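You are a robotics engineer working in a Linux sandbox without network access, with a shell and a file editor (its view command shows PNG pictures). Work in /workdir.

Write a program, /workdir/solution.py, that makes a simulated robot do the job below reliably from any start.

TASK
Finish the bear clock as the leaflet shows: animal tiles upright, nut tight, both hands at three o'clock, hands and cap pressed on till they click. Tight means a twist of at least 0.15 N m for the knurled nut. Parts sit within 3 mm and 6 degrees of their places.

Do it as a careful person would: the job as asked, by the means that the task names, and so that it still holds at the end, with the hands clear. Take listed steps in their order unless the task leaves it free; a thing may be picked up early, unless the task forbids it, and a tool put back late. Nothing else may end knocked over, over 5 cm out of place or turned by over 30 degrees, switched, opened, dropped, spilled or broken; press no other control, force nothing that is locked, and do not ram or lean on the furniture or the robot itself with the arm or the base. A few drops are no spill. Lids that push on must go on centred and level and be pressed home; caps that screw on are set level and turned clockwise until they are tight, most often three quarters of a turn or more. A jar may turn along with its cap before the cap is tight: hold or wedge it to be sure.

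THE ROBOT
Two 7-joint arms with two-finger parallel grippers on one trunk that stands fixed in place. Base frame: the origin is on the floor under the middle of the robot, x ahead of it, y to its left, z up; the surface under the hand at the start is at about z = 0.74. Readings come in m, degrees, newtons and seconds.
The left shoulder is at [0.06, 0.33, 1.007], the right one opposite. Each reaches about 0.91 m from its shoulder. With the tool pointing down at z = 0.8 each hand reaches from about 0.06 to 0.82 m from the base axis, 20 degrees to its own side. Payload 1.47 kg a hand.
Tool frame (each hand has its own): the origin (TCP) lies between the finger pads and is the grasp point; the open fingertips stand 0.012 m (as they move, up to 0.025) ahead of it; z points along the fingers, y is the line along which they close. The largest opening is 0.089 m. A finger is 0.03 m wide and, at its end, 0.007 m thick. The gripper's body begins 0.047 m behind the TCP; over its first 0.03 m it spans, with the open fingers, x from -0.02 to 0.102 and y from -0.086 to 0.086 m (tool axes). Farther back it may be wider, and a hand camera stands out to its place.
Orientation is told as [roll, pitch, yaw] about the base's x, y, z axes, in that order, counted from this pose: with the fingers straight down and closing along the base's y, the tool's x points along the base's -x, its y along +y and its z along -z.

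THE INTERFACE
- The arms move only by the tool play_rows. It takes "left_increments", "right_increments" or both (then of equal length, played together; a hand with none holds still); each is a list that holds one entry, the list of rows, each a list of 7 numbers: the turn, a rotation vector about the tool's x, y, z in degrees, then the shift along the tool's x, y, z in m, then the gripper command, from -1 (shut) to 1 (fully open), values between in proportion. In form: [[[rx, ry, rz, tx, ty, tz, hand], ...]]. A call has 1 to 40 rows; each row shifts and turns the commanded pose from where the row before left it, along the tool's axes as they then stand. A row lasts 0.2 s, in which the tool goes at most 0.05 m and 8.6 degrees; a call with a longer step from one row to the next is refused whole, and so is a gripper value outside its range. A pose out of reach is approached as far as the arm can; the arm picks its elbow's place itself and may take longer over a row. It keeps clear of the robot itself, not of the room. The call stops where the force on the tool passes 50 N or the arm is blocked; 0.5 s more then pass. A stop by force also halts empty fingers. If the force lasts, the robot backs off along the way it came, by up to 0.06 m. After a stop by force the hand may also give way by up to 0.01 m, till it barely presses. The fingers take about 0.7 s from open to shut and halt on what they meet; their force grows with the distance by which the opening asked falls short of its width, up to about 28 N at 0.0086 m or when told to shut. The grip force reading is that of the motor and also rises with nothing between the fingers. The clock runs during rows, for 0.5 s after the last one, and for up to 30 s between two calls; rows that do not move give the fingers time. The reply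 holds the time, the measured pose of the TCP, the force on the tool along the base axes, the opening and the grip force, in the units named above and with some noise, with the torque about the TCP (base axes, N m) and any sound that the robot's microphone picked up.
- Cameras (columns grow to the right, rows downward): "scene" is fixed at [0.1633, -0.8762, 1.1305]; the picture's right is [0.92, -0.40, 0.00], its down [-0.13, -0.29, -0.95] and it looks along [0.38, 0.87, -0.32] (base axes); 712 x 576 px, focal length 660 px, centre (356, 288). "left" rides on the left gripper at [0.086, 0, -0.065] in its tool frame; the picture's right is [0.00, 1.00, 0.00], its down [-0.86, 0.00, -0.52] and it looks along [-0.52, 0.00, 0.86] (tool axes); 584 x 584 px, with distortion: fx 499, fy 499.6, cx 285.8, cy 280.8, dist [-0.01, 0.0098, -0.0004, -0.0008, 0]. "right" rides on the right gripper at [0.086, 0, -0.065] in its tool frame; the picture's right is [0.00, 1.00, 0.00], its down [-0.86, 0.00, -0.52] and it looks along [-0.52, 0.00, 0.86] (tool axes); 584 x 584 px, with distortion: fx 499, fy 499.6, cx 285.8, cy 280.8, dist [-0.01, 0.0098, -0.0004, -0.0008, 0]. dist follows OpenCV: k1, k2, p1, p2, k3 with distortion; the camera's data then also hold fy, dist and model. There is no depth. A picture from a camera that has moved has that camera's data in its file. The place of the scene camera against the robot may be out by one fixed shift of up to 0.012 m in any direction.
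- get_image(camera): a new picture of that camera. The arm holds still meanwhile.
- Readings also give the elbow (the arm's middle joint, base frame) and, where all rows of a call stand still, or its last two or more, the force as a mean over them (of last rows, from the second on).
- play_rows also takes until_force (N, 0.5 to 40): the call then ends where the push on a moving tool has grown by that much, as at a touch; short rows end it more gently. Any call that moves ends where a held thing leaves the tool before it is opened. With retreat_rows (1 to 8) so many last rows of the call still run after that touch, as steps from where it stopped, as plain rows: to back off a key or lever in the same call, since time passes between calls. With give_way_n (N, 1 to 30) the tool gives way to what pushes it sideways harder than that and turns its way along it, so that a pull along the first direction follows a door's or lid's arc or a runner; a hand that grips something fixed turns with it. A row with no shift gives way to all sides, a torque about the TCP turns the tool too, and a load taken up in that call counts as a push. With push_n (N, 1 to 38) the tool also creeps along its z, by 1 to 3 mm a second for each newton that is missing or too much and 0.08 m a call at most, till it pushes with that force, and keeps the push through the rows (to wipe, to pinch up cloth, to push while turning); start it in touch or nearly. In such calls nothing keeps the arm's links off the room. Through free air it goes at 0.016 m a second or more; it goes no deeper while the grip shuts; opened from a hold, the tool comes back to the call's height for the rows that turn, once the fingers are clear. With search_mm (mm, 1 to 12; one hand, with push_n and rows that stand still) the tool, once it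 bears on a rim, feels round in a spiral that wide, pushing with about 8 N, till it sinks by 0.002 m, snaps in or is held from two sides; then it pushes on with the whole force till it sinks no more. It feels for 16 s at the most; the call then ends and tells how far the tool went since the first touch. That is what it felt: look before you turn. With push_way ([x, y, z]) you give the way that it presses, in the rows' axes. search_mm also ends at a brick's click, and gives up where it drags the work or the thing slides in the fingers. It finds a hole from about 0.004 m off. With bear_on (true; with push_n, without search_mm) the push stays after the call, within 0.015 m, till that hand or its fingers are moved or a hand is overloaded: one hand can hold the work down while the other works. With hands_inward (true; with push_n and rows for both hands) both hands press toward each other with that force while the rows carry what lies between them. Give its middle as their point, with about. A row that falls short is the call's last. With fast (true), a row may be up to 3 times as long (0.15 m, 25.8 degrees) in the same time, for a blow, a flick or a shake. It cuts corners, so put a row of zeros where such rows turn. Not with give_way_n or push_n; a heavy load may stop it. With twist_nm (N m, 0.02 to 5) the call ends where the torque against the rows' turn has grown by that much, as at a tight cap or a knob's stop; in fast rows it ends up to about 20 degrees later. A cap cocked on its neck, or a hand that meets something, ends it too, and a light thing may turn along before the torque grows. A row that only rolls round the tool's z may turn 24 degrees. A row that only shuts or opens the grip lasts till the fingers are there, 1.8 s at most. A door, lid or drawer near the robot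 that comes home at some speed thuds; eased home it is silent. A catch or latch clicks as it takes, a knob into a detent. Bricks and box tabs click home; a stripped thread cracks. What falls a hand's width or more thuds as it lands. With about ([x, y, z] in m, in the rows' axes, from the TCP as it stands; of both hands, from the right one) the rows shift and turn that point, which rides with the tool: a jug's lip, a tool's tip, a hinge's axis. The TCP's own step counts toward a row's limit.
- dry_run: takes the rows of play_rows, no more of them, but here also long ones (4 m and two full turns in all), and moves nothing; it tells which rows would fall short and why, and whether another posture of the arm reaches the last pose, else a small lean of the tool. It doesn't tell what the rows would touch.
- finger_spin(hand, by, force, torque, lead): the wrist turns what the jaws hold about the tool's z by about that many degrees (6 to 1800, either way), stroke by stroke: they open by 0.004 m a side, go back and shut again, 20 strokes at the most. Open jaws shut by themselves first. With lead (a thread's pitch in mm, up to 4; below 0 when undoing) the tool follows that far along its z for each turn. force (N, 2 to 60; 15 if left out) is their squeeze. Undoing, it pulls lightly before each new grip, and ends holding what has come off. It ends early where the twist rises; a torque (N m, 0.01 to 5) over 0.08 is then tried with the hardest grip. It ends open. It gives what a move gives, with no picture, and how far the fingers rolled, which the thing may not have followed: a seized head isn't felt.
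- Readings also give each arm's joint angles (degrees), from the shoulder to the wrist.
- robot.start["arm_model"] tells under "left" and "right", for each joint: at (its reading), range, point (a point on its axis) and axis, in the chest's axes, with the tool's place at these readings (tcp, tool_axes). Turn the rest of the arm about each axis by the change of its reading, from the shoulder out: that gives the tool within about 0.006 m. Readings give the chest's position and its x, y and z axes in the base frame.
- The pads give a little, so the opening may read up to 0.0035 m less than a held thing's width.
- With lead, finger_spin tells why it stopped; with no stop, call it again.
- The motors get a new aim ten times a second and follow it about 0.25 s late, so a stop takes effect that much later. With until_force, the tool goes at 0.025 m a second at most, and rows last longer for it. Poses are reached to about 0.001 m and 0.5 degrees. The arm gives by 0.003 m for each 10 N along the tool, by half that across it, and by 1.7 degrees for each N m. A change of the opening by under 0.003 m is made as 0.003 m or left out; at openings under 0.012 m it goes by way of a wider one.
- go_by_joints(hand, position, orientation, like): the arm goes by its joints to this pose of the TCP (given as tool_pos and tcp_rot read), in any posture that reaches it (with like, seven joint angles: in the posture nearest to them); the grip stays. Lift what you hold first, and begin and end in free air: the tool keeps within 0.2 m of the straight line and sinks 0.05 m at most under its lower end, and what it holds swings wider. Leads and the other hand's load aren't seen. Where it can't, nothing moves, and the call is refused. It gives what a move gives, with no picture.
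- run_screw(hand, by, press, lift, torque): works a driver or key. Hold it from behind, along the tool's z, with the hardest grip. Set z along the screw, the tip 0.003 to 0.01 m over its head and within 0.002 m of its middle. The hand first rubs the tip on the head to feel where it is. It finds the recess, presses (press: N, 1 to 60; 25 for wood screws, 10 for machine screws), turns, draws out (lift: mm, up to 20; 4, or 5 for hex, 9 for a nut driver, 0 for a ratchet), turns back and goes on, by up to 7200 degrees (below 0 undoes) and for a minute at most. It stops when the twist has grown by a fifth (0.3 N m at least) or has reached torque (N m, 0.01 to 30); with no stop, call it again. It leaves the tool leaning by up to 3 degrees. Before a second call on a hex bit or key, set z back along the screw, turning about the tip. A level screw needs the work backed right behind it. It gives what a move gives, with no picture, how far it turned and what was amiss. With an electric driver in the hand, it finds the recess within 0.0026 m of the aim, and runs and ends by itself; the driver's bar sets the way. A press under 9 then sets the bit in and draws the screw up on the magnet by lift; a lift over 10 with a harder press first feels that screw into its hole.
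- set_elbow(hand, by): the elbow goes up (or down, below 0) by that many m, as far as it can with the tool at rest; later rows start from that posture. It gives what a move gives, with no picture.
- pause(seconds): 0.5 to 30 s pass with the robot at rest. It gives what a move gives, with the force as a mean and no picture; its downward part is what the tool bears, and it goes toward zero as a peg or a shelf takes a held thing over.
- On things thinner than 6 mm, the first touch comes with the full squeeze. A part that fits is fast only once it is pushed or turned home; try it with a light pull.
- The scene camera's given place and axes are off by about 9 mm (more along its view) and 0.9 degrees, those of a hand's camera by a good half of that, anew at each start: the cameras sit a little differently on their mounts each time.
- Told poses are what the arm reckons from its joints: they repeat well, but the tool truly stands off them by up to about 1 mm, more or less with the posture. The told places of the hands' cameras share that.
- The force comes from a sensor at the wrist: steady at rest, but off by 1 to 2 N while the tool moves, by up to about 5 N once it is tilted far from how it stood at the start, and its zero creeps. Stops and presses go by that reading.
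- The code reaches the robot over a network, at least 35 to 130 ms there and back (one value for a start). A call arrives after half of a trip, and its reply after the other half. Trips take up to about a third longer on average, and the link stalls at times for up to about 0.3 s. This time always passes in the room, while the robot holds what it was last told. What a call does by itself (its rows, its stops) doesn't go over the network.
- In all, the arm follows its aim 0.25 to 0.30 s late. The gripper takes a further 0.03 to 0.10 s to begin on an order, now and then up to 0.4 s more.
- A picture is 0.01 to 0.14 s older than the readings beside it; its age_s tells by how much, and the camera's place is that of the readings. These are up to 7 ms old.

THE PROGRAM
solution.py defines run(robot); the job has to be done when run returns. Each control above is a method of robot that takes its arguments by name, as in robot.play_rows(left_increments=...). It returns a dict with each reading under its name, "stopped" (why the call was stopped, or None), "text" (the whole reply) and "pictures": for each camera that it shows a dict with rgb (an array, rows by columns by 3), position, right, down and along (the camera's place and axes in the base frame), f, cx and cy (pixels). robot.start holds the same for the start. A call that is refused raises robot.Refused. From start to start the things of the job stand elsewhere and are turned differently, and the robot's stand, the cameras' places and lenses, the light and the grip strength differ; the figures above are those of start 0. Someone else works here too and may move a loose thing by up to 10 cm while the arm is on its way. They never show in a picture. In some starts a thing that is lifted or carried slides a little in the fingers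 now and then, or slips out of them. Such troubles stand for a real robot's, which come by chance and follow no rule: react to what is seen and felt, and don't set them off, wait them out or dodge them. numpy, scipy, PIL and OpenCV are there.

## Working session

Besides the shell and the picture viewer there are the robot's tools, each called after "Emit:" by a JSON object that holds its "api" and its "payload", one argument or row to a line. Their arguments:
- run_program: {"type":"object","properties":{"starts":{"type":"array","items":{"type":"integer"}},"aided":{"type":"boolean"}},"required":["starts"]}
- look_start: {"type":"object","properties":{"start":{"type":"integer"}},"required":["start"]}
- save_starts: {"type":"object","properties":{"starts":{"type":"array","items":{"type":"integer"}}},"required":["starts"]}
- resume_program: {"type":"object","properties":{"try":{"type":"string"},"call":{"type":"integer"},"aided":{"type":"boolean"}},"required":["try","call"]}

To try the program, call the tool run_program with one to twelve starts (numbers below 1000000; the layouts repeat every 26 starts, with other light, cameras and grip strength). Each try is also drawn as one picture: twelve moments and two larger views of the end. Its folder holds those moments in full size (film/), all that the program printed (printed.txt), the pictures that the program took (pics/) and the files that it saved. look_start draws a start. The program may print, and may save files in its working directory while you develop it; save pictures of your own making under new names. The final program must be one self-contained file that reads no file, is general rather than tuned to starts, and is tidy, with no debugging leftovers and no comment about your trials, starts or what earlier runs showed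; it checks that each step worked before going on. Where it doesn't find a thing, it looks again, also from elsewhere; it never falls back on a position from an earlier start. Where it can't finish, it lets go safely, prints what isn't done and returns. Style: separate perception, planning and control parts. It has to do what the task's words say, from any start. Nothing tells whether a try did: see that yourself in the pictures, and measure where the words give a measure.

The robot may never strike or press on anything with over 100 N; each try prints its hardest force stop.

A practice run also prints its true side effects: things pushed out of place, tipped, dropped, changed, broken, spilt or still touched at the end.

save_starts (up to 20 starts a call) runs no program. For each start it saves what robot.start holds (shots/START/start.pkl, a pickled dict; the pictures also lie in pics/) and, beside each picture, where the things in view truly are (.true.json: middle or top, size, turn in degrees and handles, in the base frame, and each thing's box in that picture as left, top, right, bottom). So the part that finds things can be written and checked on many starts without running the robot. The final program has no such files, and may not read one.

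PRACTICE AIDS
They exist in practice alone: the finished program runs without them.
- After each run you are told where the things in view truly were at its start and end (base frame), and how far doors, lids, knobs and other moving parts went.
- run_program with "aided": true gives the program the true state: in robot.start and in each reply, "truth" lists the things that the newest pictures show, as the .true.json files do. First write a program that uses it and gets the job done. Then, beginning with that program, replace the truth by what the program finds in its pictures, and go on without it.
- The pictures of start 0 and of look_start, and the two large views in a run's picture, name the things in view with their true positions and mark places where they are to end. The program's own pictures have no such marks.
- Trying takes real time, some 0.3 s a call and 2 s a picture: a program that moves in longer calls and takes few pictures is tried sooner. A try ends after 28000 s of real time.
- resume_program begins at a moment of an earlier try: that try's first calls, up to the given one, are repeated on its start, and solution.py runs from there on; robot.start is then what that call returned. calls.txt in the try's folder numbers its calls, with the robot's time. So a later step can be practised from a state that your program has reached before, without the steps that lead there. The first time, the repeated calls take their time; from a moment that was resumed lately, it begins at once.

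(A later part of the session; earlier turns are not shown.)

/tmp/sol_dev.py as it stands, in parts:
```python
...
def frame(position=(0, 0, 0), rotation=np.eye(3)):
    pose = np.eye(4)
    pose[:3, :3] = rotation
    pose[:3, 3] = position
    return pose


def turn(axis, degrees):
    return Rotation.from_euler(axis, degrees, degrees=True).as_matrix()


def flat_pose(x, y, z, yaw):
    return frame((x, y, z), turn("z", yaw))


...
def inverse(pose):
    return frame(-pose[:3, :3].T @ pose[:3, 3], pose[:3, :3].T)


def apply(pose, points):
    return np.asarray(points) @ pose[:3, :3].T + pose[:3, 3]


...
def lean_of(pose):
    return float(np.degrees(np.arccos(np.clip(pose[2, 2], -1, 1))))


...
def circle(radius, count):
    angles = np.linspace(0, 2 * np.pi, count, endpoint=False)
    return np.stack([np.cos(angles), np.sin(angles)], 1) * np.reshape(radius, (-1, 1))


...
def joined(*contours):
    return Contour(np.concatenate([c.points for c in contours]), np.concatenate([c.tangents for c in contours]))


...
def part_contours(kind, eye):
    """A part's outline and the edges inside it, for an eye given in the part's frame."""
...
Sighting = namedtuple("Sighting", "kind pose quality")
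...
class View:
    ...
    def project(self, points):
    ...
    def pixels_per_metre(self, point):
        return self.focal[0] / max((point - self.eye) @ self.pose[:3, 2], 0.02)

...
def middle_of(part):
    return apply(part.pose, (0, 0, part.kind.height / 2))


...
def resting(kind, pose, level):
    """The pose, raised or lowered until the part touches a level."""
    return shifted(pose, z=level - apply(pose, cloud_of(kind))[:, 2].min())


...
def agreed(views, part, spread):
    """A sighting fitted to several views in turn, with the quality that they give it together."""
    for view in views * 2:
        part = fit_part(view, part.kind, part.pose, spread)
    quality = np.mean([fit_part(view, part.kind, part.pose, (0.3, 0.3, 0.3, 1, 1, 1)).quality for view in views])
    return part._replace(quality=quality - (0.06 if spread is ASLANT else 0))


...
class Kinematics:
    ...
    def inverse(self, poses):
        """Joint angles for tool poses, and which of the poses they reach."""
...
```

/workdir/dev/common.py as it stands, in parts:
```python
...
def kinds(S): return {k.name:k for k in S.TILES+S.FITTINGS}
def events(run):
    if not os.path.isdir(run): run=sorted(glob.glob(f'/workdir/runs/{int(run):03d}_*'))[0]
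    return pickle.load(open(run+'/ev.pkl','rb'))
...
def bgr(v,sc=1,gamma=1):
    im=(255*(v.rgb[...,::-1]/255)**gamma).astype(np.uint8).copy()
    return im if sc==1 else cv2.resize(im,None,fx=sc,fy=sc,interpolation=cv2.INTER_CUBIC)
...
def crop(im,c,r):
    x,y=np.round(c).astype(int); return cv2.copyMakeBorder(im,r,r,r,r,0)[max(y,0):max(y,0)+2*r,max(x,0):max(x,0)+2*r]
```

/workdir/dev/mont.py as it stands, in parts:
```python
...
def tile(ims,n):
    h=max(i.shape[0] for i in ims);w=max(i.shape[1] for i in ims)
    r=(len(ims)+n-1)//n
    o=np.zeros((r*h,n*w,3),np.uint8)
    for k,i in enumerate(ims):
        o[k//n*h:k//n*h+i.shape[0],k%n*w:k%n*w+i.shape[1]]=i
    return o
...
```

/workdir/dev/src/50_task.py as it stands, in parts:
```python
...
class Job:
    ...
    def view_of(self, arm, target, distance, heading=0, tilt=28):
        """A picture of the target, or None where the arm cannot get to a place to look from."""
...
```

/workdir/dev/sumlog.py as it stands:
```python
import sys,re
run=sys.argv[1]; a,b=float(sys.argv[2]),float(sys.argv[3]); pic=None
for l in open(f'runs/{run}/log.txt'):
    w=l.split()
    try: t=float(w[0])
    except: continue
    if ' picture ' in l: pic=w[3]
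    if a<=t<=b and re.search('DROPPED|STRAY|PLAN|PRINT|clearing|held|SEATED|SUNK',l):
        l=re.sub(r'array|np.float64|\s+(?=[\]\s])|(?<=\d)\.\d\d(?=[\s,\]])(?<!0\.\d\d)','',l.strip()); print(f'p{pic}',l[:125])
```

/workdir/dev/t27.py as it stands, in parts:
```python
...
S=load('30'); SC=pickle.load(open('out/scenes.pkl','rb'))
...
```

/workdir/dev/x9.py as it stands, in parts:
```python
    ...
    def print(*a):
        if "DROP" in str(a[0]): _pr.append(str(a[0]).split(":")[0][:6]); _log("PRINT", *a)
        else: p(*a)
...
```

Emit:
{"api": "run_program", "payload": {
  "starts": [2,5,7,10,14,17,22]
}}

```text
start 2: the program ran to its end; ended at 762 s after 388 calls; force stops 0; side effects: none; picture: runs/073_start2/film.png
truly, at the start (base frame, m): cow hour tile middle [0.53, 0.294, 0.747], turned 18.0 degrees; flower tile middle [0.444, -0.191, 0.747], turned 18.0 degrees; flower tile middle [0.442, 0.325, 0.747], turned 88.0 degrees; hen hour tile middle [0.566, -0.14, 0.747], turned -123.0 degrees; flower tile middle [0.73, 0.313, 0.747], turned -104.0 degrees; piglet hour tile middle [0.633, -0.119, 0.747], turned -75.0 degrees; flower tile middle [0.659, 0.253, 0.747], turned -25.0 degrees; flower tile middle [0.565, -0.219, 0.747], turned 68.0 degrees; panda hour tile middle [0.6, 0.268, 0.747], turned 132.0 degrees; flower tile middle [0.698, -0.12, 0.747], turned -117.0 degrees; flower tile middle [0.659, 0.314, 0.747], turned -100.0 degrees; flower tile middle [0.665, -0.22, 0.747], turned -122.0 degrees; rosette middle [0.641, 0.395, 0.744], turned 48.0 degrees; knurled nut middle [0.68, 0.482, 0.746], turned -145.0 degrees; short clock hand middle [0.489, -0.261, 0.745], turned -137.0 degrees; long clock hand middle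 [0.828, -0.256, 0.745], turned -55.0 degrees
truly, at the end (base frame, m): cow hour tile middle [0.633, -0.047, 0.772], turned -90.0 degrees; flower tile middle [0.58, -0.032, 0.772], turned 0.0 degrees; flower tile middle [0.542, 0.111, 0.772], turned 90.0 degrees; hen hour tile middle [0.738, 0.058, 0.772], turned -90.0 degrees; flower tile middle [0.581, 0.149, 0.772], turned -90.0 degrees; piglet hour tile middle [0.528, 0.058, 0.772], turned -90.0 degrees; flower tile middle [0.724, 0.111, 0.772], turned 0.0 degrees; flower tile middle [0.685, -0.032, 0.772], turned 90.0 degrees; panda hour tile middle [0.632, 0.164, 0.772], turned -90.0 degrees; flower tile middle [0.724, 0.006, 0.772], turned -90.0 degrees; flower tile middle [0.686, 0.15, 0.772], turned -90.0 degrees; flower tile middle [0.541, 0.005, 0.772], turned -90.0 degrees; rosette middle [0.633, 0.059, 0.774], turned -45.0 degrees; knurled nut middle [0.633, 0.058, 0.785], turned 158.0 degrees; short clock hand middle [0.633, 0.037, 0.797], turned -90.0 degrees; long clock hand middle [0.666, 0.059, 0.808], turned -89.0 degrees
762 The clock is finished.
762 drops 2
sim time 762.5 calls 388

start 5: the program ran to its end; ended at 1355 s after 609 calls; force stops 0; side effects: none; picture: runs/073_start5/film.png
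truly, at the start (base frame, m): cow hour tile middle [0.482, 0.125, 0.747], turned -81.0 degrees; flower tile middle [0.463, -0.132, 0.747], turned -150.0 degrees; flower tile middle [0.547, 0.227, 0.747], turned -159.0 degrees; hen hour tile middle [0.499, -0.256, 0.747], turned 22.0 degrees; flower tile middle [0.748, 0.253, 0.747], turned 132.0 degrees; piglet hour tile middle [0.75, -0.159, 0.747], turned -35.0 degrees; flower tile middle [0.655, 0.288, 0.747], turned -13.0 degrees; flower tile middle [0.618, -0.122, 0.747], turned 120.0 degrees; panda hour tile middle [0.812, 0.229, 0.747], turned -127.0 degrees; flower tile middle [0.702, -0.214, 0.747], turned 152.0 degrees; flower tile middle [0.736, 0.352, 0.747], turned -165.0 degrees; flower tile middle [0.843, -0.236, 0.747], turned 74.0 degrees; rosette middle [0.432, 0.42, 0.744], turned -176.0 degrees; knurled nut middle [0.682, 0.417, 0.746], turned -43.0 degrees; short clock hand middle [0.708, -0.348, 0.745], turned 114.0 degrees; long clock hand middle [0.848, -0.313, 0.745], turned 144.0 degrees
truly, at the end (base frame, m): cow hour tile middle [0.683, -0.046, 0.772], turned -90.0 degrees; flower tile middle [0.631, -0.032, 0.772], turned 180.0 degrees; flower tile middle [0.592, 0.111, 0.772], turned 180.0 degrees; hen hour tile middle [0.788, 0.058, 0.772], turned -90.0 degrees; flower tile middle [0.631, 0.15, 0.772], turned 90.0 degrees; piglet hour tile middle [0.578, 0.059, 0.772], turned -90.0 degrees; flower tile middle [0.591, 0.006, 0.772], turned 0.0 degrees; flower tile middle [0.735, -0.032, 0.772], turned 90.0 degrees; panda hour tile middle [0.683, 0.164, 0.772], turned -90.0 degrees; flower tile middle [0.774, 0.006, 0.772], turned 180.0 degrees; flower tile middle [0.736, 0.15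, 0.772], turned 180.0 degrees; flower tile middle [0.774, 0.112, 0.772], turned 90.0 degrees; rosette middle [0.683, 0.059, 0.774], turned 135.0 degrees; knurled nut middle [0.683, 0.059, 0.785], turned -84.0 degrees; short clock hand middle [0.683, 0.038, 0.797], turned -89.0 degrees; long clock hand middle [0.716, 0.057, 0.808], turned -93.0 degrees
1355 The clock is finished.
1355 drops 7
sim time 1355.4 calls 609

start 7: the program ran to its end; ended at 1406 s after 737 calls; force stops 0; side effects: none; picture: runs/073_start7/film.png
truly, at the start (base frame, m): cow hour tile middle [0.512, 0.069, 0.747], turned -120.0 degrees; flower tile middle [0.512, -0.163, 0.747], turned -171.0 degrees; flower tile middle [0.575, 0.24, 0.747], turned -27.0 degrees; hen hour tile middle [0.531, -0.258, 0.747], turned -86.0 degrees; flower tile middle [0.653, 0.136, 0.747], turned -63.0 degrees; piglet hour tile middle [0.659, -0.212, 0.747], turned -66.0 degrees; flower tile middle [0.559, 0.166, 0.747], turned -111.0 degrees; flower tile middle [0.681, -0.308, 0.747], turned -55.0 degrees; panda hour tile middle [0.735, 0.132, 0.747], turned -118.0 degrees; flower tile middle [0.738, -0.229, 0.747], turned 60.0 degrees; flower tile middle [0.839, 0.21, 0.747], turned -165.0 degrees; flower tile middle [0.794, -0.245, 0.747], turned -28.0 degrees; rosette middle [0.586, 0.409, 0.744], turned -136.0 degrees; knurled nut middle [0.727, 0.406, 0.746], turned 24.0 degrees; short clock hand middle [0.475, -0.431, 0.745], turned -69.0 degrees; long clock hand middle [0.622, -0.402, 0.745], turned 133.0 degrees
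truly, at the end (base frame, m): cow hour tile middle [0.683, -0.147, 0.772], turned -90.0 degrees; flower tile middle [0.631, -0.133, 0.772], turned 180.0 degrees; flower tile middle [0.592, 0.01, 0.772], turned -90.0 degrees; hen hour tile middle [0.788, -0.042, 0.772], turned -90.0 degrees; flower tile middle [0.63, 0.049, 0.772], turned -90.0 degrees; piglet hour tile middle [0.578, -0.042, 0.772], turned -90.0 degrees; flower tile middle [0.773, 0.011, 0.772], turned -180.0 degrees; flower tile middle [0.736, -0.132, 0.772], turned 0.0 degrees; panda hour tile middle [0.682, 0.063, 0.772], turned -90.0 degrees; flower tile middle [0.774, -0.095, 0.772], turned 90.0 degrees; flower tile middle [0.735, 0.049, 0.772], turned 180.0 degrees; flower tile middle [0.592, -0.094, 0.772], turned 0.0 degrees; rosette middle [0.683, -0.043, 0.774], turned -180.0 degrees; knurled nut middle [0.683, -0.042, 0.785], turned -48.0 degrees; short clock hand middle [0.683, -0.063, 0.797], turned -90.0 degrees; long clock hand middle [0.716, -0.041, 0.808], turned -88.0 degrees
1406 The clock is finished.
1406 drops 13
sim time 1406.0 calls 737

start 10: the program ran to its end; ended at 1042 s after 544 calls; force stops 0; side effects: none; picture: runs/073_start10/film.png
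truly, at the start (base frame, m): cow hour tile middle [0.447, 0.192, 0.747], turned 107.0 degrees; flower tile middle [0.555, -0.22, 0.747], turned 75.0 degrees; flower tile middle [0.574, 0.231, 0.747], turned -125.0 degrees; hen hour tile middle [0.438, -0.215, 0.747], turned -32.0 degrees; flower tile middle [0.666, 0.275, 0.747], turned 73.0 degrees; piglet hour tile middle [0.612, -0.135, 0.747], turned -31.0 degrees; flower tile middle [0.588, 0.382, 0.747], turned 170.0 degrees; flower tile middle [0.649, -0.193, 0.747], turned -49.0 degrees; panda hour tile middle [0.862, 0.26, 0.747], turned 43.0 degrees; flower tile middle [0.757, -0.132, 0.747], turned -70.0 degrees; flower tile middle [0.8, 0.327, 0.747], turned -16.0 degrees; flower tile middle [0.717, -0.21, 0.747], turned 39.0 degrees; rosette middle [0.443, 0.289, 0.744], turned 29.0 degrees; knurled nut middle [0.748, 0.534, 0.746], turned -163.0 degrees; short clock hand middle [0.584, -0.323, 0.745], turned -122.0 degrees; long clock hand middle [0.748, -0.349, 0.745], turned 177.0 degrees
truly, at the end (base frame, m): cow hour tile middle [0.633, -0.046, 0.772], turned -90.0 degrees; flower tile middle [0.58, -0.032, 0.772], turned 90.0 degrees; flower tile middle [0.542, 0.112, 0.772], turned -180.0 degrees; hen hour tile middle [0.738, 0.059, 0.772], turned -90.0 degrees; flower tile middle [0.581, 0.15, 0.772], turned 90.0 degrees; piglet hour tile middle [0.528, 0.059, 0.772], turned -90.0 degrees; flower tile middle [0.724, 0.111, 0.772], turned -179.0 degrees; flower tile middle [0.686, -0.032, 0.772], turned 0.0 degrees; panda hour tile middle [0.634, 0.164, 0.772], turned -90.0 degrees; flower tile middle [0.724, 0.007, 0.772], turned -89.0 degrees; flower tile middle [0.686, 0.149, 0.772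], turned 0.0 degrees; flower tile middle [0.543, 0.007, 0.772], turned 90.0 degrees; rosette middle [0.633, 0.058, 0.774], turned 0.0 degrees; knurled nut middle [0.633, 0.059, 0.785], turned 123.0 degrees; short clock hand middle [0.633, 0.038, 0.797], turned -91.0 degrees; long clock hand middle [0.666, 0.059, 0.808], turned -89.0 degrees
458 piglet tile: it has slid in the fingers
1042 The clock is finished.
1042 drops 8
sim time 1041.9 calls 544

start 14: the program ran to its end; ended at 1008 s after 543 calls; force stops 0; side effects: none; picture: runs/073_start14/film.png
truly, at the start (base frame, m): cow hour tile middle [0.482, 0.13, 0.747], turned -75.0 degrees; flower tile middle [0.439, -0.08, 0.747], turned -41.0 degrees; flower tile middle [0.453, 0.24, 0.747], turned -63.0 degrees; hen hour tile middle [0.484, -0.255, 0.747], turned -160.0 degrees; flower tile middle [0.568, 0.161, 0.747], turned 151.0 degrees; piglet hour tile middle [0.544, -0.231, 0.747], turned -80.0 degrees; flower tile middle [0.613, 0.25, 0.747], turned 168.0 degrees; flower tile middle [0.634, -0.276, 0.747], turned -68.0 degrees; panda hour tile middle [0.639, 0.154, 0.747], turned -161.0 degrees; flower tile middle [0.686, -0.212, 0.747], turned -22.0 degrees; flower tile middle [0.725, 0.149, 0.747], turned -88.0 degrees; flower tile middle [0.747, -0.3, 0.747], turned 179.0 degrees; rosette middle [0.628, 0.401, 0.744], turned 8.0 degrees; knurled nut middle [0.703, 0.283, 0.746], turned -33.0 degrees; short clock hand middle [0.489, -0.39, 0.745], turned -71.0 degrees; long clock hand middle [0.562, -0.384, 0.745], turned 127.0 degrees
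truly, at the end (base frame, m): cow hour tile middle [0.633, -0.146, 0.772], turned -90.0 degrees; flower tile middle [0.686, 0.049, 0.772], turned 0.0 degrees; flower tile middle [0.542, 0.011, 0.772], turned -90.0 degrees; hen hour tile middle [0.739, -0.042, 0.772], turned -90.0 degrees; flower tile middle [0.58, 0.049, 0.772], turned 180.0 degrees; piglet hour tile middle [0.528, -0.042, 0.772], turned -90.0 degrees; flower tile middle [0.542, -0.094, 0.772], turned -180.0 degrees; flower tile middle [0.686, -0.133, 0.772], turned -90.0 degrees; panda hour tile middle [0.633, 0.063, 0.772], turned -90.0 degrees; flower tile middle [0.724, -0.094, 0.772], turned 90.0 degrees; flower tile middle [0.581, -0.133, 0.772], turned -90.0 degrees; flower tile middle [0.724, 0.011, 0.772], turned -90.0 degrees; rosette middle [0.634, -0.041, 0.774], turned -45.0 degrees; knurled nut middle [0.633, -0.042, 0.785], turned -79.0 degrees; short clock hand middle [0.633, -0.063, 0.797], turned -90.0 degrees; long clock hand middle [0.666, -0.042, 0.808], turned -90.0 degrees
694 green flower tile: it has slid in the fingers
1008 The clock is finished.
1008 drops 7
sim time 1007.5 calls 543

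start 17: the program ran to its end; ended at 2606 s after 1394 calls; force stops 0; side effects: none; picture: runs/073_start17/film.png
truly, at the start (base frame, m): cow hour tile middle [0.523, 0.169, 0.747], turned 8.0 degrees; flower tile middle [0.503, -0.248, 0.747], turned -93.0 degrees; flower tile middle [0.429, 0.241, 0.747], turned -159.0 degrees; hen hour tile middle [0.566, -0.368, 0.747], turned -111.0 degrees; flower tile middle [0.574, 0.132, 0.747], turned -95.0 degrees; piglet hour tile middle [0.642, -0.223, 0.747], turned -96.0 degrees; flower tile middle [0.565, 0.225, 0.747], turned 127.0 degrees; flower tile middle [0.667, -0.283, 0.747], turned -68.0 degrees; panda hour tile middle [0.623, 0.206, 0.747], turned -144.0 degrees; flower tile middle [0.784, -0.265, 0.747], turned -85.0 degrees; flower tile middle [0.711, 0.181, 0.747], turned -66.0 degrees; flower tile middle [0.888, -0.252, 0.747], turned 118.0 degrees; rosette middle [0.789, 0.401, 0.744], turned -162.0 degrees; knurled nut middle [0.559, 0.284, 0.746], turned 35.0 degrees; short clock hand middle [0.515, -0.466, 0.745], turned -172.0 degrees; long clock hand middle [0.691, -0.455, 0.745], turned 157.0 degrees
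truly, at the end (base frame, m): cow hour tile middle [0.633, -0.146, 0.772], turned -90.0 degrees; flower tile middle [0.58, -0.132, 0.772], turned -90.0 degrees; flower tile middle [0.542, 0.011, 0.772], turned 180.0 degrees; hen hour tile middle [0.738, -0.042, 0.772], turned -90.0 degrees; flower tile middle [0.58, 0.049, 0.772], turned -90.0 degrees; piglet hour tile middle [0.528, -0.042, 0.772], turned -90.0 degrees; flower tile middle [0.542, -0.094, 0.772], turned 90.0 degrees; flower tile middle [0.685, -0.133, 0.772], turned 0.0 degrees; panda hour tile middle [0.632, 0.063, 0.772], turned -90.0 degrees; flower tile middle [0.723, -0.094, 0.772], turned -90.0 degrees; flower tile middle [0.685, 0.049, 0.772], turned -91.0 degrees; flower tile middle [0.723, 0.012, 0.772], turned -180.0 degrees; rosette middle [0.633, -0.041, 0.774], turned 90.0 degrees; knurled nut middle [0.633, -0.042, 0.785], turned -26.0 degrees; short clock hand middle [0.633, -0.063, 0.797], turned -90.0 degrees; long clock hand middle [0.666, -0.042, 0.808], turned -91.0 degrees
590 blue flower tile: the fingers closed to 0 mm
1530 cap: it no longer lies as it did
1636 cap: it no longer lies as it did
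1744 cap: it no longer lies as it did
1844 cap: it no longer lies as it did
1948 cap: it no longer lies as it did
2055 cap: it no longer lies as it did
2161 cap: it no longer lies as it did
2195 cap: it no longer lies as it did
2382 cap: it no longer lies as it did
2606 The clock is finished.
2606 drops 11
sim time 2605.6 calls 1394

start 22: the program ran to its end; ended at 1070 s after 521 calls; force stops 0; side effects: none; picture: runs/073_start22/film.png
truly, at the start (base frame, m): cow hour tile middle [0.489, 0.168, 0.747], turned -111.0 degrees; flower tile middle [0.464, -0.123, 0.747], turned 129.0 degrees; flower tile middle [0.561, 0.207, 0.747], turned 166.0 degrees; hen hour tile middle [0.583, -0.165, 0.747], turned 71.0 degrees; flower tile middle [0.702, 0.176, 0.747], turned -104.0 degrees; piglet hour tile middle [0.616, -0.223, 0.747], turned -93.0 degrees; flower tile middle [0.566, 0.268, 0.747], turned 126.0 degrees; flower tile middle [0.673, -0.22, 0.747], turned -118.0 degrees; panda hour tile middle [0.769, 0.21, 0.747], turned 45.0 degrees; flower tile middle [0.785, -0.173, 0.747], turned 22.0 degrees; flower tile middle [0.656, 0.279, 0.747], turned 126.0 degrees; flower tile middle [0.785, -0.289, 0.747], turned 169.0 degrees; rosette middle [0.708, 0.392, 0.744], turned -45.0 degrees; knurled nut middle [0.627, 0.373, 0.746], turned 79.0 degrees; short clock hand middle [0.435, -0.259, 0.745], turned 67.0 degrees; long clock hand middle [0.665, -0.392, 0.745], turned 152.0 degrees
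truly, at the end (base frame, m): cow hour tile middle [0.683, -0.096, 0.772], turned -90.0 degrees; flower tile middle [0.63, -0.083, 0.772], turned 89.0 degrees; flower tile middle [0.592, 0.061, 0.772], turned -180.0 degrees; hen hour tile middle [0.788, 0.009, 0.772], turned -90.0 degrees; flower tile middle [0.631, 0.1, 0.772], turned -90.0 degrees; piglet hour tile middle [0.578, 0.009, 0.772], turned -90.0 degrees; flower tile middle [0.592, -0.044, 0.772], turned 90.0 degrees; flower tile middle [0.736, -0.082, 0.772], turned -90.0 degrees; panda hour tile middle [0.683, 0.114, 0.772], turned -90.0 degrees; flower tile middle [0.774, -0.044, 0.772], turned -1.0 degrees; flower tile middle [0.736, 0.099, 0.772], turned 90.0 degrees; flower tile middle [0.774, 0.061, 0.772], turned 90.0 degrees; rosette middle [0.683, 0.008, 0.774], turned -90.0 degrees; knurled nut middle [0.683, 0.009, 0.785], turned 9.0 degrees; short clock hand middle [0.683, -0.012, 0.797], turned -90.0 degrees; long clock hand middle [0.716, 0.009, 0.808], turned -90.0 degrees
72 rosette: it no longer lies as it did
443 hen tile: it has slid in the fingers
1070 The clock is finished.
1070 drops 6
sim time 1070.0 calls 521
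```

```bash
cd /workdir; cp dev/final_7.py solution.py; python dev/sumlog.py 073_start17 1440 2700 | grep -v -E "held|SUNK" | cut -c1-200 | head -90; cat dev/t64.py
```

```text
p207 1519.8 clearing True -1.0
p207 1519.8 PLAN cap lay ('left', ([632, 115]), 'tilt', 0, 'cost', (0.82)) 3.6s
p208 1529.8 PRINT cap: it no longer lies as it did
p213 1546.7 STRAY cap [639 114 747] rel [ 6 156 -22] 88 0.57
p233 1625.2 clearing True 1.0
p233 1625.2 PLAN cap lay ('left', ([632, 115]), 'tilt', 0, 'cost', (0.82)) 4.1s
p234 1636.0 PRINT cap: it no longer lies as it did
p239 1653.4 STRAY cap [639 114 747.6] rel [ 5 156 -22] 88 0.57
p259 1733.2 clearing True -1.0
p259 1733.2 PLAN cap lay ('left', ([632, 115]), 'tilt', 1, 'cost', (1.82)) 3.9s
p260 1743.9 PRINT cap: it no longer lies as it did
p265 1761.6 STRAY cap [638 114 749] rel [ 5 156 -20.89] 176 0.56
p285 1835.4 PLAN cap drag ('left', ([638, 114]), 'tilt', 13, 'cost', (0.66)) 2.2s
p286 1844.1 PRINT cap: it no longer lies as it did
p291 1861.8 STRAY cap [639 114 750.96] rel [ 5 156 -19] 176 0.56
p311 1939.7 PLAN cap drag ('left', ([638, 115]), 'tilt', 20, 'cost', (0.9)) 2.3s
p312 1948.4 PRINT cap: it no longer lies as it did
p317 1967.1 STRAY cap [639 114 747] rel [ 6.5 156 -22.4] 88 0.57
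p337 2042.7 clearing True 1.0
p337 2042.7 PLAN cap drag ('left', ([632, 115]), 'tilt', 21, 'cost', (0.9)) 4.3s
p338 2054.7 PRINT cap: it no longer lies as it did
p343 2073.0 STRAY cap [639 114 747.8] rel [ 6 156.6 -22] 88 0.56
p363 2151.2 clearing True 1.0
p363 2151.2 PLAN cap drag ('right', ([632, 115]), 'tilt', -5, 'cost', (0.97)) 4.2s
p364 2161.1 PRINT cap: it no longer lies as it did
p369 2179.4 STRAY cap [640.86 113 747] rel [ 6 157 -22] 89 0.65
p369 2179.4 clearing True -1.0
p369 2179.4 PLAN cap drag ('left', ([634, 114]), 'tilt', 65, 'cost', (1.03)) 4.6s
p370 2195.3 PRINT cap: it no longer lies as it did
p375 2211.4 STRAY cap [639.1 114 747] rel [ 6 156 -22] 87 0.57
p417 2370.4 clearing True -1.0
p417 2370.4 PLAN cap drag ('left', ([632, 115]), 'tilt', 8, 'cost', (1.0)) 4.5s
p418 2381.6 PRINT cap: it no longer lies as it did
p423 2399.1 STRAY cap [639 114 747] rel [ 6 155 -22] 87 0.58
p443 2474.0 clearing True -1.0
p443 2474.0 PLAN cap drag ('left', ([633, 115]), 'tilt', 51, 'cost', (1.03)) 4.3s
p448 2506.1 STRAY cap [646 110.31 745] rel [ 13 151 -24] 179 0.93
p448 2506.1 PLAN cap lay ('left', ([646, 110.24]), 'tilt', 18, 'cost', (1.55)) 1.5s
p453 2541.2 STRAY cap [724 249 746] rel [ 91 291 -23.8] 87 0.94
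p453 2541.2 PLAN cap lay ('left', ([722, 243]), 'tilt', 87, 'cost', (0.22)) 0.1s
p458 2574.1 STRAY cap [726 248 746] rel [ 93 290.39 -23] 0 0.92
p458 2574.1 PLAN cap seat ('left', ([726, 248]), 'tilt', 0, 'cost', (0.92)) 0.1s
p461 2599.2 SEATED True cap [ 0.06 -0.12 0.03 -0.1 0.01 -0.29] 0.99
p462 2605.6 PRINT The clock is finished.
p462 2605.6 PRINT drops 11
# raw + overlay crops: run:(x,y,z):pics ...
from t27 import *
K=kinds(S); rows=[]; ims=[]; DD={}
for arg in sys.argv[2:]:
    run,P,pics=arg.split(':'); D=DD.setdefault(run,None) or events('runs/'+run); DD[run]=D; P=np.array(eval(P))/1e3
    for i in eval(pics):
        e=D['ev'][i]; v=view_of(S,D,i); sc=3; r=int(float(sys.argv[1])*v.pixels_per_metre(P)); im=bgr(v,sc); c=v.project(P)*sc
        for f in e['fits']:
            if f[0] in('part','held'):
                k=K[f[1]]; c2=S.joined(*S.part_contours(k,S.apply(S.inverse(f[2]),v.eye))[:1 if k.shape=='tile' else 2])
                for u in v.project(S.apply(f[2],c2.points)): cv2.circle(im,tuple(np.round((u+.5)*sc-.5).astype(int)),max(1,r//45),(0,255,0) if k.name!='green flower tile' else (0,0,255),-1)
        im=cv2.resize(crop(im,np.clip(c,0,584*sc-1),r*sc),(240,240),interpolation=cv2.INTER_AREA); cv2.putText(im,f'{run[9:]} {i}',(2,14),0,.5,(0,255,255),1); ims.append(im)
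cv2.imwrite('out/a.png',tile(ims,min(len(ims),5)))
```

```bash
cd /workdir; OMP_NUM_THREADS=1 python dev/t64.py 0.03 "073_start17:639,114,747:[207,208,209,210,211,212,234,260,286,366,367,368,443,444,446]"; sed -n 150,378p dev/src/20_perception.py
```

```text
    """The centre of the ink of each numeral that is wholly in sight."""
    patch = grid(*[np.arange(-0.0125, 0.0126, 0.0003)] * 2).reshape(-1, 2)
    patch = patch[np.linalg.norm(patch, axis=1) < 0.0125]
    rim = np.linalg.norm(patch, axis=1) > 0.0115
    basis = at_height(patch, 1.0)
    points, pixels = [], []
    for centre in at_height(NUMERALS, DIAL_HEIGHT):
        area = apply(pose, centre + at_height(patch, 0))
        if not view.sees(area[rim][::8], blockers, border=1).all():
            continue
        grey = view.colours_at(area).mean(1)
        paper = grey > 0.85 * np.percentile(grey, 70)
        grey = grey / (basis @ np.linalg.lstsq(basis[paper], grey[paper], rcond=None)[0])
        ink = np.clip(0.85 - grey, 0, None)
        if grey[rim].min() > 0.75 and ink.mean() > 0.01:
            points += [centre] * 2
            pixels += [view.project(ink @ area / ink.sum())] * 2
    count = len(points)
    return Matches(np.reshape(points, (-1, 3)), np.tile(np.eye(2), (count // 2, 1)), np.reshape(pixels, (-1, 2)),
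                   np.full(count, 12.0))


def clock_contour():
    square = np.array([(1, -1), (1, 1), (-1, 1), (-1, -1)]) * POCKET_HALF
    pockets = [flat_contour(pocket_centre(hour) + square, 0, 24) for hour in range(12)]
    return joined(flat_contour(circle(DIAL_RADIUS, 360), DIAL_HEIGHT, 120), *pockets)


CLOCK_CONTOUR = clock_contour()


def fit_clock(view, guess, blockers, rough=False):
    """The clock's exact pose in this view, or None. `rough` allows for a poor guess and camera pose."""
    scale = view.pixels_per_metre(guess[:3, 3]) * MM

    def match(pose, reach):
        edges = match_edges(view, CLOCK_CONTOUR, pose, reach, blockers)
        return Matches(*map(np.concatenate, zip(edges, match_numerals(view, pose, blockers))))

    if rough:
        guess, _ = align(view, guess, lambda pose, reach: match_edges(
            view, selected(CLOCK_CONTOUR, slice(120)), pose, reach, blockers),
            (8, 8, 4, 0.3, 0.3, 1), (10 * scale, 5 * scale))
        pose, quality = align(view, guess, match, (4, 4, 5, 1, 1, 2), (4 * scale, 2 * scale, 3, 2, 1.5))
    else:
        pose, quality = align(view, guess, match, (1.5, 1.5, 0.7, 0.1, 0.1, 0.3), (2 * scale, 3, 1.5))
    return pose if quality > (0.45 if rough else 0.68) else None


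def calibrate(shots):
    """How the camera sits on its mount, and the clock's pose, from (told camera pose, clock in the camera) pairs."""
    probe = at_height(circle(0.1, 4), 0)

    def unpack(x):
        return nudge(x[:6]), flat_pose(x[6], x[7], x[8], np.degrees(x[9]))

    def misfit(x):
        mount, clock = unpack(x)
        errors = [apply(told @ mount @ seen, probe) - apply(clock, probe) for told, seen in shots]
        priors = [x[:3] / 0.005, x[3:6] / 0.01, [(x[8] - TABLE_Z - CLOCK_HEIGHT) / 0.0003]]
        return np.concatenate([np.ravel(errors) / 0.0004, *priors])

    first = shots[0][0] @ shots[0][1]
    result = least_squares(misfit, np.r_[np.zeros(6), first[:3, 3], np.radians(yaw_of(first))], x_scale=1e-3)
    return (*unpack(result.x), float(np.abs(result.fun[:-7]).max() * 0.0004))


# ---- The leaflet ----------------------------------------------------------------------

def find_leaflet(views, clock):
    """The leaflet's pose from the line on the table where its bright, warm paper begins, or None."""
    cell, band = 0.002, 3
    ahead, aside = np.arange(0.06, 0.34, cell), np.arange(-0.38, 0.38, cell)
    table = apply(clock, at_height(grid(ahead, aside), -CLOCK_HEIGHT))
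    blockers = [Box(clock, (-0.135, -0.135, -CLOCK_HEIGHT), (0.135, 0.135, 0.002))]
    total, count = np.zeros((2, *table.shape[:2]), np.float32)
    for view in views:
        paper = cv2.blur(log_colour(view.colours_at(table)) @ np.float32([1.5, 0.5, -1]), (3, 3))
        seen = view.sees(table, blockers)
        seen &= np.roll(seen, band, 0) & np.roll(seen, -band, 0)
        total += np.clip((np.roll(paper, -band, 0) - np.roll(paper, band, 0) - 0.08) / 0.2, 0, 1) * seen
        count += seen
    edge = np.where(count > 0, total / np.maximum(count, 1) - 0.4, 0).astype(np.float32)
    lines = np.array(list(product(np.arange(0.12, 0.28, cell), np.arange(-15, 15.1, 0.5))))
    rows = (lines[:, :1] - np.tan(np.radians(lines[:, 1:])) * aside - ahead[0]) / cell
    along = sample(edge, np.stack(np.broadcast_arrays(np.arange(len(aside)), rows), -1))
    scores = cv2.blur(along, (int(2 * LEAFLET_HALF_WIDTH / cell), 1), borderType=cv2.BORDER_CONSTANT)
    line, middle = np.unravel_index(scores.argmax(), scores.shape)
    if scores.max() < 0.15:
        return None
    return clock @ flat_pose(ahead[0] + cell * (rows[line, middle] - 1), aside[middle], -CLOCK_HEIGHT, lines[line, 1])


# ---- The parts ------------------------------------------------------------------------

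TABLE_TINT = np.array([-0.04, 0.08], np.float32)
FACE_CELL = 0.00075
FACE_GRID = grid(*[np.arange(-18, 19) * FACE_CELL] * 2)
FACE_MASK = np.linalg.norm(FACE_GRID, axis=-1) < 0.0132


def middle_of(part):
    return apply(part.pose, (0, 0, part.kind.height / 2))


def core_of(part):
    """Points well inside a part's body."""
    return 0.4 * middle_of(part) + 0.6 * apply(part.pose, cloud_of(part.kind))


def overlap(one, other):
    return np.linalg.norm(middle_of(one) - middle_of(other)) < 0.013


def lies_on_table(pose):
    return abs(pose[2, 3] - TABLE_Z) < 0.002 and lean_of(pose) < 4


def is_doubtful(part):
    return part.quality < 0.6 and not lies_on_table(part.pose)


def resting(kind, pose, level):
    """The pose, raised or lowered until the part touches a level."""
    return shifted(pose, z=level - apply(pose, cloud_of(kind))[:, 2].min())


def has_fallen_over(pose):
    return lean_of(pose) > 45


def nearest_twin(kind, pose, reference):
    """The same resting pose of a symmetric part, told with the turn nearest to the reference's."""
    off = yaw_of(inverse(reference) @ pose)
    return pose @ flat_pose(0, 0, 0, (wrap(off, kind.symmetry) if kind.symmetry else 0) - off)


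def toward_eye(view, point, z):
    """The point at height z on the line of sight through a point."""
    return point + (view.eye - point) * (z - point[..., 2:]) / (view.eye[2] - point[..., 2:])


def likeness(tint, kind, least=0.2):
    """From 0 to 1, how well tints (taken against the table's) agree with a kind's colour."""
    own = chroma(log_colour(kind.colour)) - TABLE_TINT
    along = tint @ own / (own @ own)
    aside = np.abs(tint @ (own[::-1] * (1, -1))) / (own @ own)
    return np.clip((along - least - 1.5 * aside) / 0.25, 0, 1).astype(np.float32)


def normalised(patches):
    """Face patches as unit vectors, without their mean colour and the slope of the light."""
    basis = np.linalg.qr(at_height(FACE_GRID[FACE_MASK], 1.0))[0].astype(np.float32)
    patches = patches - (patches @ basis) @ basis.T
    return unit(patches.reshape(len(patches), -1))


@lru_cache(None)
def face_patterns():
    """Every tile's face at every tenth degree: the labels (kind, yaw) and the normalised patches."""
    labels, patches = [], []
    for kind in TILES:
        canvas = np.full((300, 300, 3), kind.colour, np.float32)
        for mark in kind.marks:
            cv2.fillPoly(canvas, [np.round(mark_outline(mark) * 1e4 + 150).astype(np.int32)], mark[-1])
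        canvas = cv2.GaussianBlur(canvas, None, 7)
        for yaw in range(0, int(kind.symmetry), 10):
            labels.append((kind, yaw))
            patches.append(log_colour(sample(canvas, FACE_GRID[FACE_MASK] @ turn("z", yaw)[:2, :2] * 1e4 + 150)).T)
    return labels, normalised(np.array(patches))


def read_face(view, place, reach=8):
    """The tile whose face best matches the picture near a place (the pose of a foot)."""
    size = FACE_GRID.shape[0]
    xy = grid(*[np.arange(-(size // 2) - reach, size // 2 + reach + 1) * FACE_CELL] * 2)
    blur = max(0.3, 0.5 * FACE_CELL * view.pixels_per_metre(place[:3, 3]))
    pixels = view.project(apply(place, at_height(xy, MARK_HEIGHT)))
    logs = log_colour(sample(cv2.GaussianBlur(view.rgb, None, blur), pixels))
    windows = np.lib.stride_tricks.sliding_window_view(logs, (size, size), axis=(0, 1))[..., FACE_MASK]
    labels, patterns = face_patterns()
    scores = normalised(windows.reshape(-1, *windows.shape[2:])) @ patterns.T
    spot, label = np.unravel_index(scores.argmax(), scores.shape)
    x, y = (np.array(divmod(spot, 2 * reach + 1)) - reach) * FACE_CELL
    kind, yaw = labels[label]
    return Sighting(kind, place @ flat_pose(x, y, 0, yaw), float(scores.max()))


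def search_outline(view, mask, kind, place, reach, lie=None):
    """The pose near a place at which a part's outline best encloses its colour in `mask`.

    The part stands on its foot, unless `lie` gives another pose on the place. A white tile's colour tells
    little, so the edges along its outline count as well.
    """
    period = max(kind.symmetry, 1) if lie is None or kind.blade else 180
    lie = frame((-0.4 * kind.blade, 0, 0)) if lie is None else lie
    best = Sighting(kind, place, -1.0)
    shifts = at_height(grid(*[np.arange(-reach, reach + 1e-6, 0.0012)] * 2).reshape(-1, 2), 0)
    moved = view.project(apply(place, shifts)) - view.project(place[:3, 3])
    band = 0.0016 * view.pixels_per_metre(place[:3, 3])
    for yaw in np.arange(0, period, 4):
        pose = place @ flat_pose(0, 0, 0, yaw) @ lie
        outline, _ = part_contours(kind, apply(inverse(pose), view.eye))
        pixels, normals = view.trace(outline, pose)
        pixels = pixels + moved[:, None]
        scores = (sample(mask, pixels - band * normals) - sample(mask, pixels + band * normals)).mean(1)
        if kind.colour == WHITE:
            inner, outer = (log_colour(sample(view.rgb, pixels + side * band * normals)) for side in (-0.6, 0.6))
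            scores = scores / 2 + np.minimum(np.linalg.norm(inner - outer, axis=-1) / 0.2, 1).mean(1)
        if scores.max() > best.quality:
            best = Sighting(kind, shifted(pose, *(place[:3, :3] @ shifts[scores.argmax()])), float(scores.max()))
    return best


def fit_part(view, kind, guess, spread, reach=0.0015, axes=None):
    """A part's exact pose near a guess, with the share of its edges that were found.

    The spread is told in the base frame's axes, unless others are given.
    """
    shown = replace(kind, marks=()) if kind.marks and has_fallen_over(guess) else kind

    def match(pose, pixels):
        return match_edges(view, joined(*part_contours(shown, apply(inverse(pose), view.eye))), pose, pixels)

    axes = frame((0, 0, kind.height / 2), guess[:3, :3].T) if axes is None else axes
    first = max(2.5, reach * view.pixels_per_metre(guess[:3, 3]))
    return Sighting(kind, *align(view, guess, match, spread, np.geomspace(first, 1.5, 4), axes))
```

View /workdir/out/a.png

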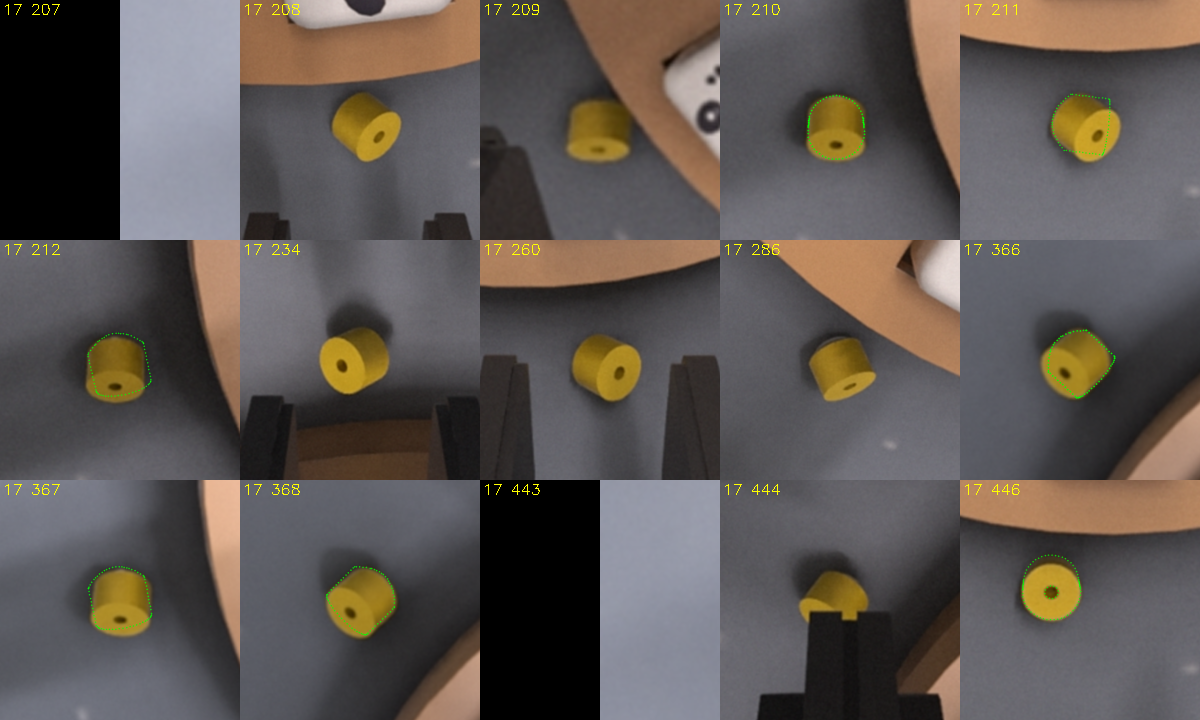

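```bash
cd /workdir; grep -n -i -B1 -A8 "cap" dev/src/10_models.py | sed -n 1,140p; cat dev/t68.py
```

```text
51-        """The first heading at which the pads lie flat on it, and the step to the next; a hand's hub has eight."""
52:        return {"tile": (0, 90), "rosette": (22.5, 45), "hand": (22.5, 45), "nut": (15, 30), "cap": (0, 15)}[self.shape]
53-
54-    @property
55-    def clicks(self):
56:        return self.shape in ("hand", "cap")
57-
58-    @property
59-    def radius(self):
60-        return self.width * {"tile": 0.65, "rosette": 0.55}.get(self.shape, 0.52)
61-
62-
63-def both_sides(x, y, along, across, angle, colour):
64-    return (x, y, along, across, angle, colour), (x, -y, along, across, -angle, colour)
--
100-LONG_HAND = Kind("long hand", "hand", (170, 45, 48), 0.016, 0.010, 360, hole=0.0024, blade=0.074)
101:CAP = Kind("cap", "cap", (200, 165, 45), 0.014, 0.013, 0)
102-NUT_BOSS = 0.0087                                # radius of the collar under the knurl
103:CAP_BORE = 0.0016                                # radius of the hole in its foot
104-TILES = (HEN, COW, PIGLET, PANDA, PINK, YELLOW, BLUE, GREEN)
105:FITTINGS = (ROSETTE, LONG_HAND, SHORT_HAND, NUT, CAP)
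106-
107-Step = namedtuple("Step", "kind seat")           # the seat is the part's pose in the clock's frame
108-
109-
110-def in_pocket(kind, hour):
111-    return Step(kind, flat_pose(*pocket_centre(hour), -POCKET_DEPTH, 0))
112-
113-
--
122-    in_pocket(PINK, 7), in_pocket(YELLOW, 8), in_pocket(BLUE, 10), in_pocket(GREEN, 11),
123:    on_spindle(SHORT_HAND, 0.022, -90), on_spindle(LONG_HAND, 0.0325), on_spindle(CAP, 0.043))
124-
125-# Contours are points with tangents that run anticlockwise round the thing, as the eye sees it.
126-Contour = namedtuple("Contour", "points tangents")
127-
128-
129-def joined(*contours):
130-    return Contour(np.concatenate([c.points for c in contours]), np.concatenate([c.tangents for c in contours]))
131-
--
167-TILE_CLOUD = tile_cloud()
168:CAP_CLOUD = MM * np.concatenate([at_height(circle(r, 36), z) for r, z in
169-                                 ((7, 0), *((r, 13.3 - 3.8 * (r / 7) ** 2) for r in (7, 6, 5, 4, 3, 2, 1)))])
170-
171-
172-def body_of(kind):
173-    """Outline from above, bottom and top of the rosette, the nut's knurl or a hand's hub."""
174-    angles = np.linspace(0, 2 * np.pi, 192, endpoint=False)
175-    if kind is ROSETTE:
176-        return circle(0.0189 + 0.0029 * np.cos(4 * angles) ** 2, 192), 0.0005, kind.height
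--
183-    """Points on the skin of a part's body, and a hand's tip."""
184:    if kind.shape in ("tile", "cap"):
185:        return CAP_CLOUD if kind is CAP else TILE_CLOUD
186-    outline, bottom, top = body_of(kind)
187-    foot = circle(NUT_BOSS, 48) if kind is NUT else outline
188-    return np.concatenate([at_height(foot, 0), at_height(outline, bottom), at_height(outline, top),
189-                           [(kind.blade, 0, 0.002)]])
190-
191-
192-def blade_of(kind):
193-    """Outline from above, bottom and top of a hand's blade."""
--
261-    """A part's outline and the edges inside it, for an eye given in the part's frame."""
262:    if kind is CAP and eye[2] < -0.7 * np.linalg.norm(eye):
263:        return convex_outline(CAP_CLOUD, 72, eye), flat_contour(circle(CAP_BORE, 32), 0, 12)
264:    if kind.shape in ("tile", "cap"):
265-        outline = convex_outline(cloud_of(kind), 72, eye)
266-        return outline, face_contour(kind.marks) if kind.marks else selected(outline, slice(0))
267-    if kind is NUT and eye[2] - kind.height < 0.2 * np.linalg.norm(eye):
268-        return convex_outline(cloud_of(kind), 24, eye), fallen_nut_contour(eye)
269-    if kind.blade and abs(eye[2]) < 0.45 * np.linalg.norm(eye):
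270-        outline = sideways_hand_outline(kind, eye)
271-        return outline, selected(outline, slice(0))
272-    if kind.blade and eye[2] < 0:
# on-side hands: suspect in single views, and agreement over three
from t27 import *
K=kinds(S); ims=[]
for run,name,P,singles,trio in (('068_start4','short hand',(650,45,779),(76,77,78,79),(76,77,78)),('068_start23','long hand',(690,-120,778),(102,103,104,105,106),(104,105,106))):
    D=events('runs/'+run); e=D['ev'][singles[0]]; kind=K[name]; P=np.array(P)/1e3
    sc=S.Scene(e['clock'],D['ev'][16]['clock'][:2,3],e['leaflet'],[],[S.Step(K[n],s) for n,s in e['done']])
    for i in singles:
        t=time.time(); fits=sc.stray_fits(view_of(S,D,i),kind,P[:2],0.15)
        print(run,i,[(round(f.quality,2),round(S.lean_of(f.pose))) for f,_ in fits],f'{time.time()-t:.0f}s')
    views=[view_of(S,D,i) for i in trio]; t=time.time()
    fits=[S.agreed(views,*f) for v in views for f in sc.stray_fits(v,kind,P[:2],0.015+kind.blade)]
    print([(round(f.quality,2),round(S.lean_of(f.pose))) for f in fits],f'{time.time()-t:.0f}s')
    b=max(fits,key=lambda f:f.quality); print(S.middle_of(b)*1e3,b.pose[:3,:3]); pickle.dump(b.pose,open(f'out/side_{run}.pkl','wb'))
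    for v in views:
        C=S.apply(b.pose,(0.02,0,0.005)); im=bgr(v,3)
        for u in v.project(S.apply(b.pose,S.joined(*S.part_contours(kind,S.apply(S.inverse(b.pose),v.eye))).points)): cv2.circle(im,tuple(np.round((u+.5)*3-.5).astype(int)),2,(0,255,0),-1)
        ims.append(cv2.resize(crop(im,v.project(C)*3,int(0.05*3*v.pixels_per_metre(C))),(300,300),interpolation=cv2.INTER_AREA))
cv2.imwrite('out/a.png',tile(ims,3))
```

```bash
cd /workdir; cat dev/t27.py | head -20; cat > dev/t70.py <<'EOF'
# slanted cap: which lean fits
from t27 import *
K=kinds(S); ims=[]; kind=K['cap']
for run,P,trio in (('073_start17',(639,114,747),(210,211,212)),('073_start17',(639,114,747),(366,367,368)),('070_start19',(749,-212,747),(19,20,21))):
    D=events('runs/'+run); P=np.array(P)/1e3
    views=[view_of(S,D,i) for i in trio]; best=[]
    for lean in (90,105,115,125,135,145,160):
        c=[]
        for yaw in range(0,360,20):
            lie=S.resting(kind,S.flat_pose(P[0],P[1],0,yaw)@S.frame(rotation=S.turn('y',lean))@S.flat_pose(0,0,-kind.height/2,0),S.TABLE_Z)
            c.append(S.agreed(views,S.Sighting(kind,lie,1),(3,3,1,5,5,8)))
        b=max(c,key=lambda f:f.quality); best.append(b); print(run,lean,round(b.quality,2),round(S.lean_of(b.pose)),np.round(S.middle_of(b)*1e3,1),round(S.apply(b.pose,S.CAP_CLOUD)[:,2].min()*1e3,1))
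    b=max(best,key=lambda f:f.quality)
    for v in views:
        im=bgr(v,3)
        for u in v.project(S.apply(b.pose,S.joined(*S.part_contours(kind,S.apply(S.inverse(b.pose),v.eye))).points)): cv2.circle(im,tuple(np.round((u+.5)*3-.5).astype(int)),1,(0,255,0),-1)
        ims.append(cv2.resize(crop(im,v.project(P)*3,int(0.02*3*v.pixels_per_metre(P))),(240,240),interpolation=cv2.INTER_AREA))
cv2.imwrite('out/a.png',tile(ims,3))
EOF
OMP_NUM_THREADS=1 python dev/t70.py
```

```text
from common import *
S=load('30'); SC=pickle.load(open('out/scenes.pkl','rb'))
class A: pass
def setup(s):
    d=SC[s]; arms=[]
    for h in('left','right'):
        a=A(); a.name=h; a.chain=S.Kinematics(d['model'][h],S.frame(d['chest'][0],np.array(d['chest'][1]).T)); a.keep_out=S.rest_space(-1 if h=='left' else 1); a.rest=S.rest_pose(1 if h=='left' else -1); arms.append(a)
    L=d['leaflet'] if s not in(14,17) else d['clock']@S.flat_pose(.185,.07,-.03,0)
    return arms,S.Scene(d['clock'],d['clock'][:2,3],L,[S.Sighting(getattr(S,n),p,1) for n,p in d['parts']])
def routes(plan,sc,z=.02):
    kind=plan.part.kind; ld=S.load_points(kind,S.inverse(plan.grasp)); ob=[*sc.obstacles(plan.part),plan.arm.keep_out]; ch=plan.arm.chain
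    a,b=plan.part.pose@plan.grasp,S.shifted(plan.target@plan.grasp,z=z)
    t=''
    if S.plan_route(ch,plan.arm.rest,S.shifted(a,z=S.HOVER),.04,ob) is None: t+='NOAPPROACH '
    if S.plan_carry(ch,a,b,kind.width,ob,ld) is None:
        t+='joints ' if S.plan_route(ch,S.shifted(a,z=.06),b,kind.width,ob,ld) else 'NOCARRY '
    if S.plan_route(ch,S.shifted(b,z=S.HOVER-z),plan.arm.rest,.089,ob) is None: t+='NOBACK '
    return t
if __name__=='__main__':
  rng=np.random.default_rng(int(sys.argv[1])); from collections import Counter; cnt=Counter()
073_start17 90 0.86 75 [639.  115.2 749. ] 740.5
073_start17 105 0.7 110 [638.8 115.3 748.3] 740.7
073_start17 115 0.99 140 [638.6 115.4 747.9] 741.0
073_start17 125 0.99 140 [638.5 115.4 747.7] 740.8
073_start17 135 0.99 140 [638.5 115.4 747.6] 740.7
073_start17 145 1.0 140 [638.5 115.5 747.4] 740.5
073_start17 160 1.0 140 [638.4 115.5 747.3] 740.4
073_start17 90 0.87 68 [640.8 113.7 750.1] 741.1
073_start17 105 0.85 119 [637.8 114.1 748.7] 741.1
073_start17 115 1.0 140 [640.5 113.6 749.1] 742.2
073_start17 125 1.0 140 [640.4 113.6 748.9] 741.9
073_start17 135 1.0 140 [640.4 113.6 748.7] 741.8
073_start17 145 1.0 140 [640.4 113.6 748.6] 741.7
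073_start17 160 1.0 141 [640.3 113.5 748.5] 741.5
070_start19 90 0.77 88 [ 749.7 -212.6  747.1] 739.9
070_start19 105 0.77 89 [ 749.8 -212.5  747.8] 740.6
070_start19 115 0.65 97 [ 749.4 -213.   746.9] 739.6
070_start19 125 0.66 121 [ 749.7 -212.5  747.3] 739.8
070_start19 135 0.68 121 [ 749.6 -212.6  746.9] 739.4
070_start19 145 0.66 131 [ 749.5 -212.5  746.4] 739.2
070_start19 160 0.66 166 [ 748.7 -212.3  745.7] 738.9
```

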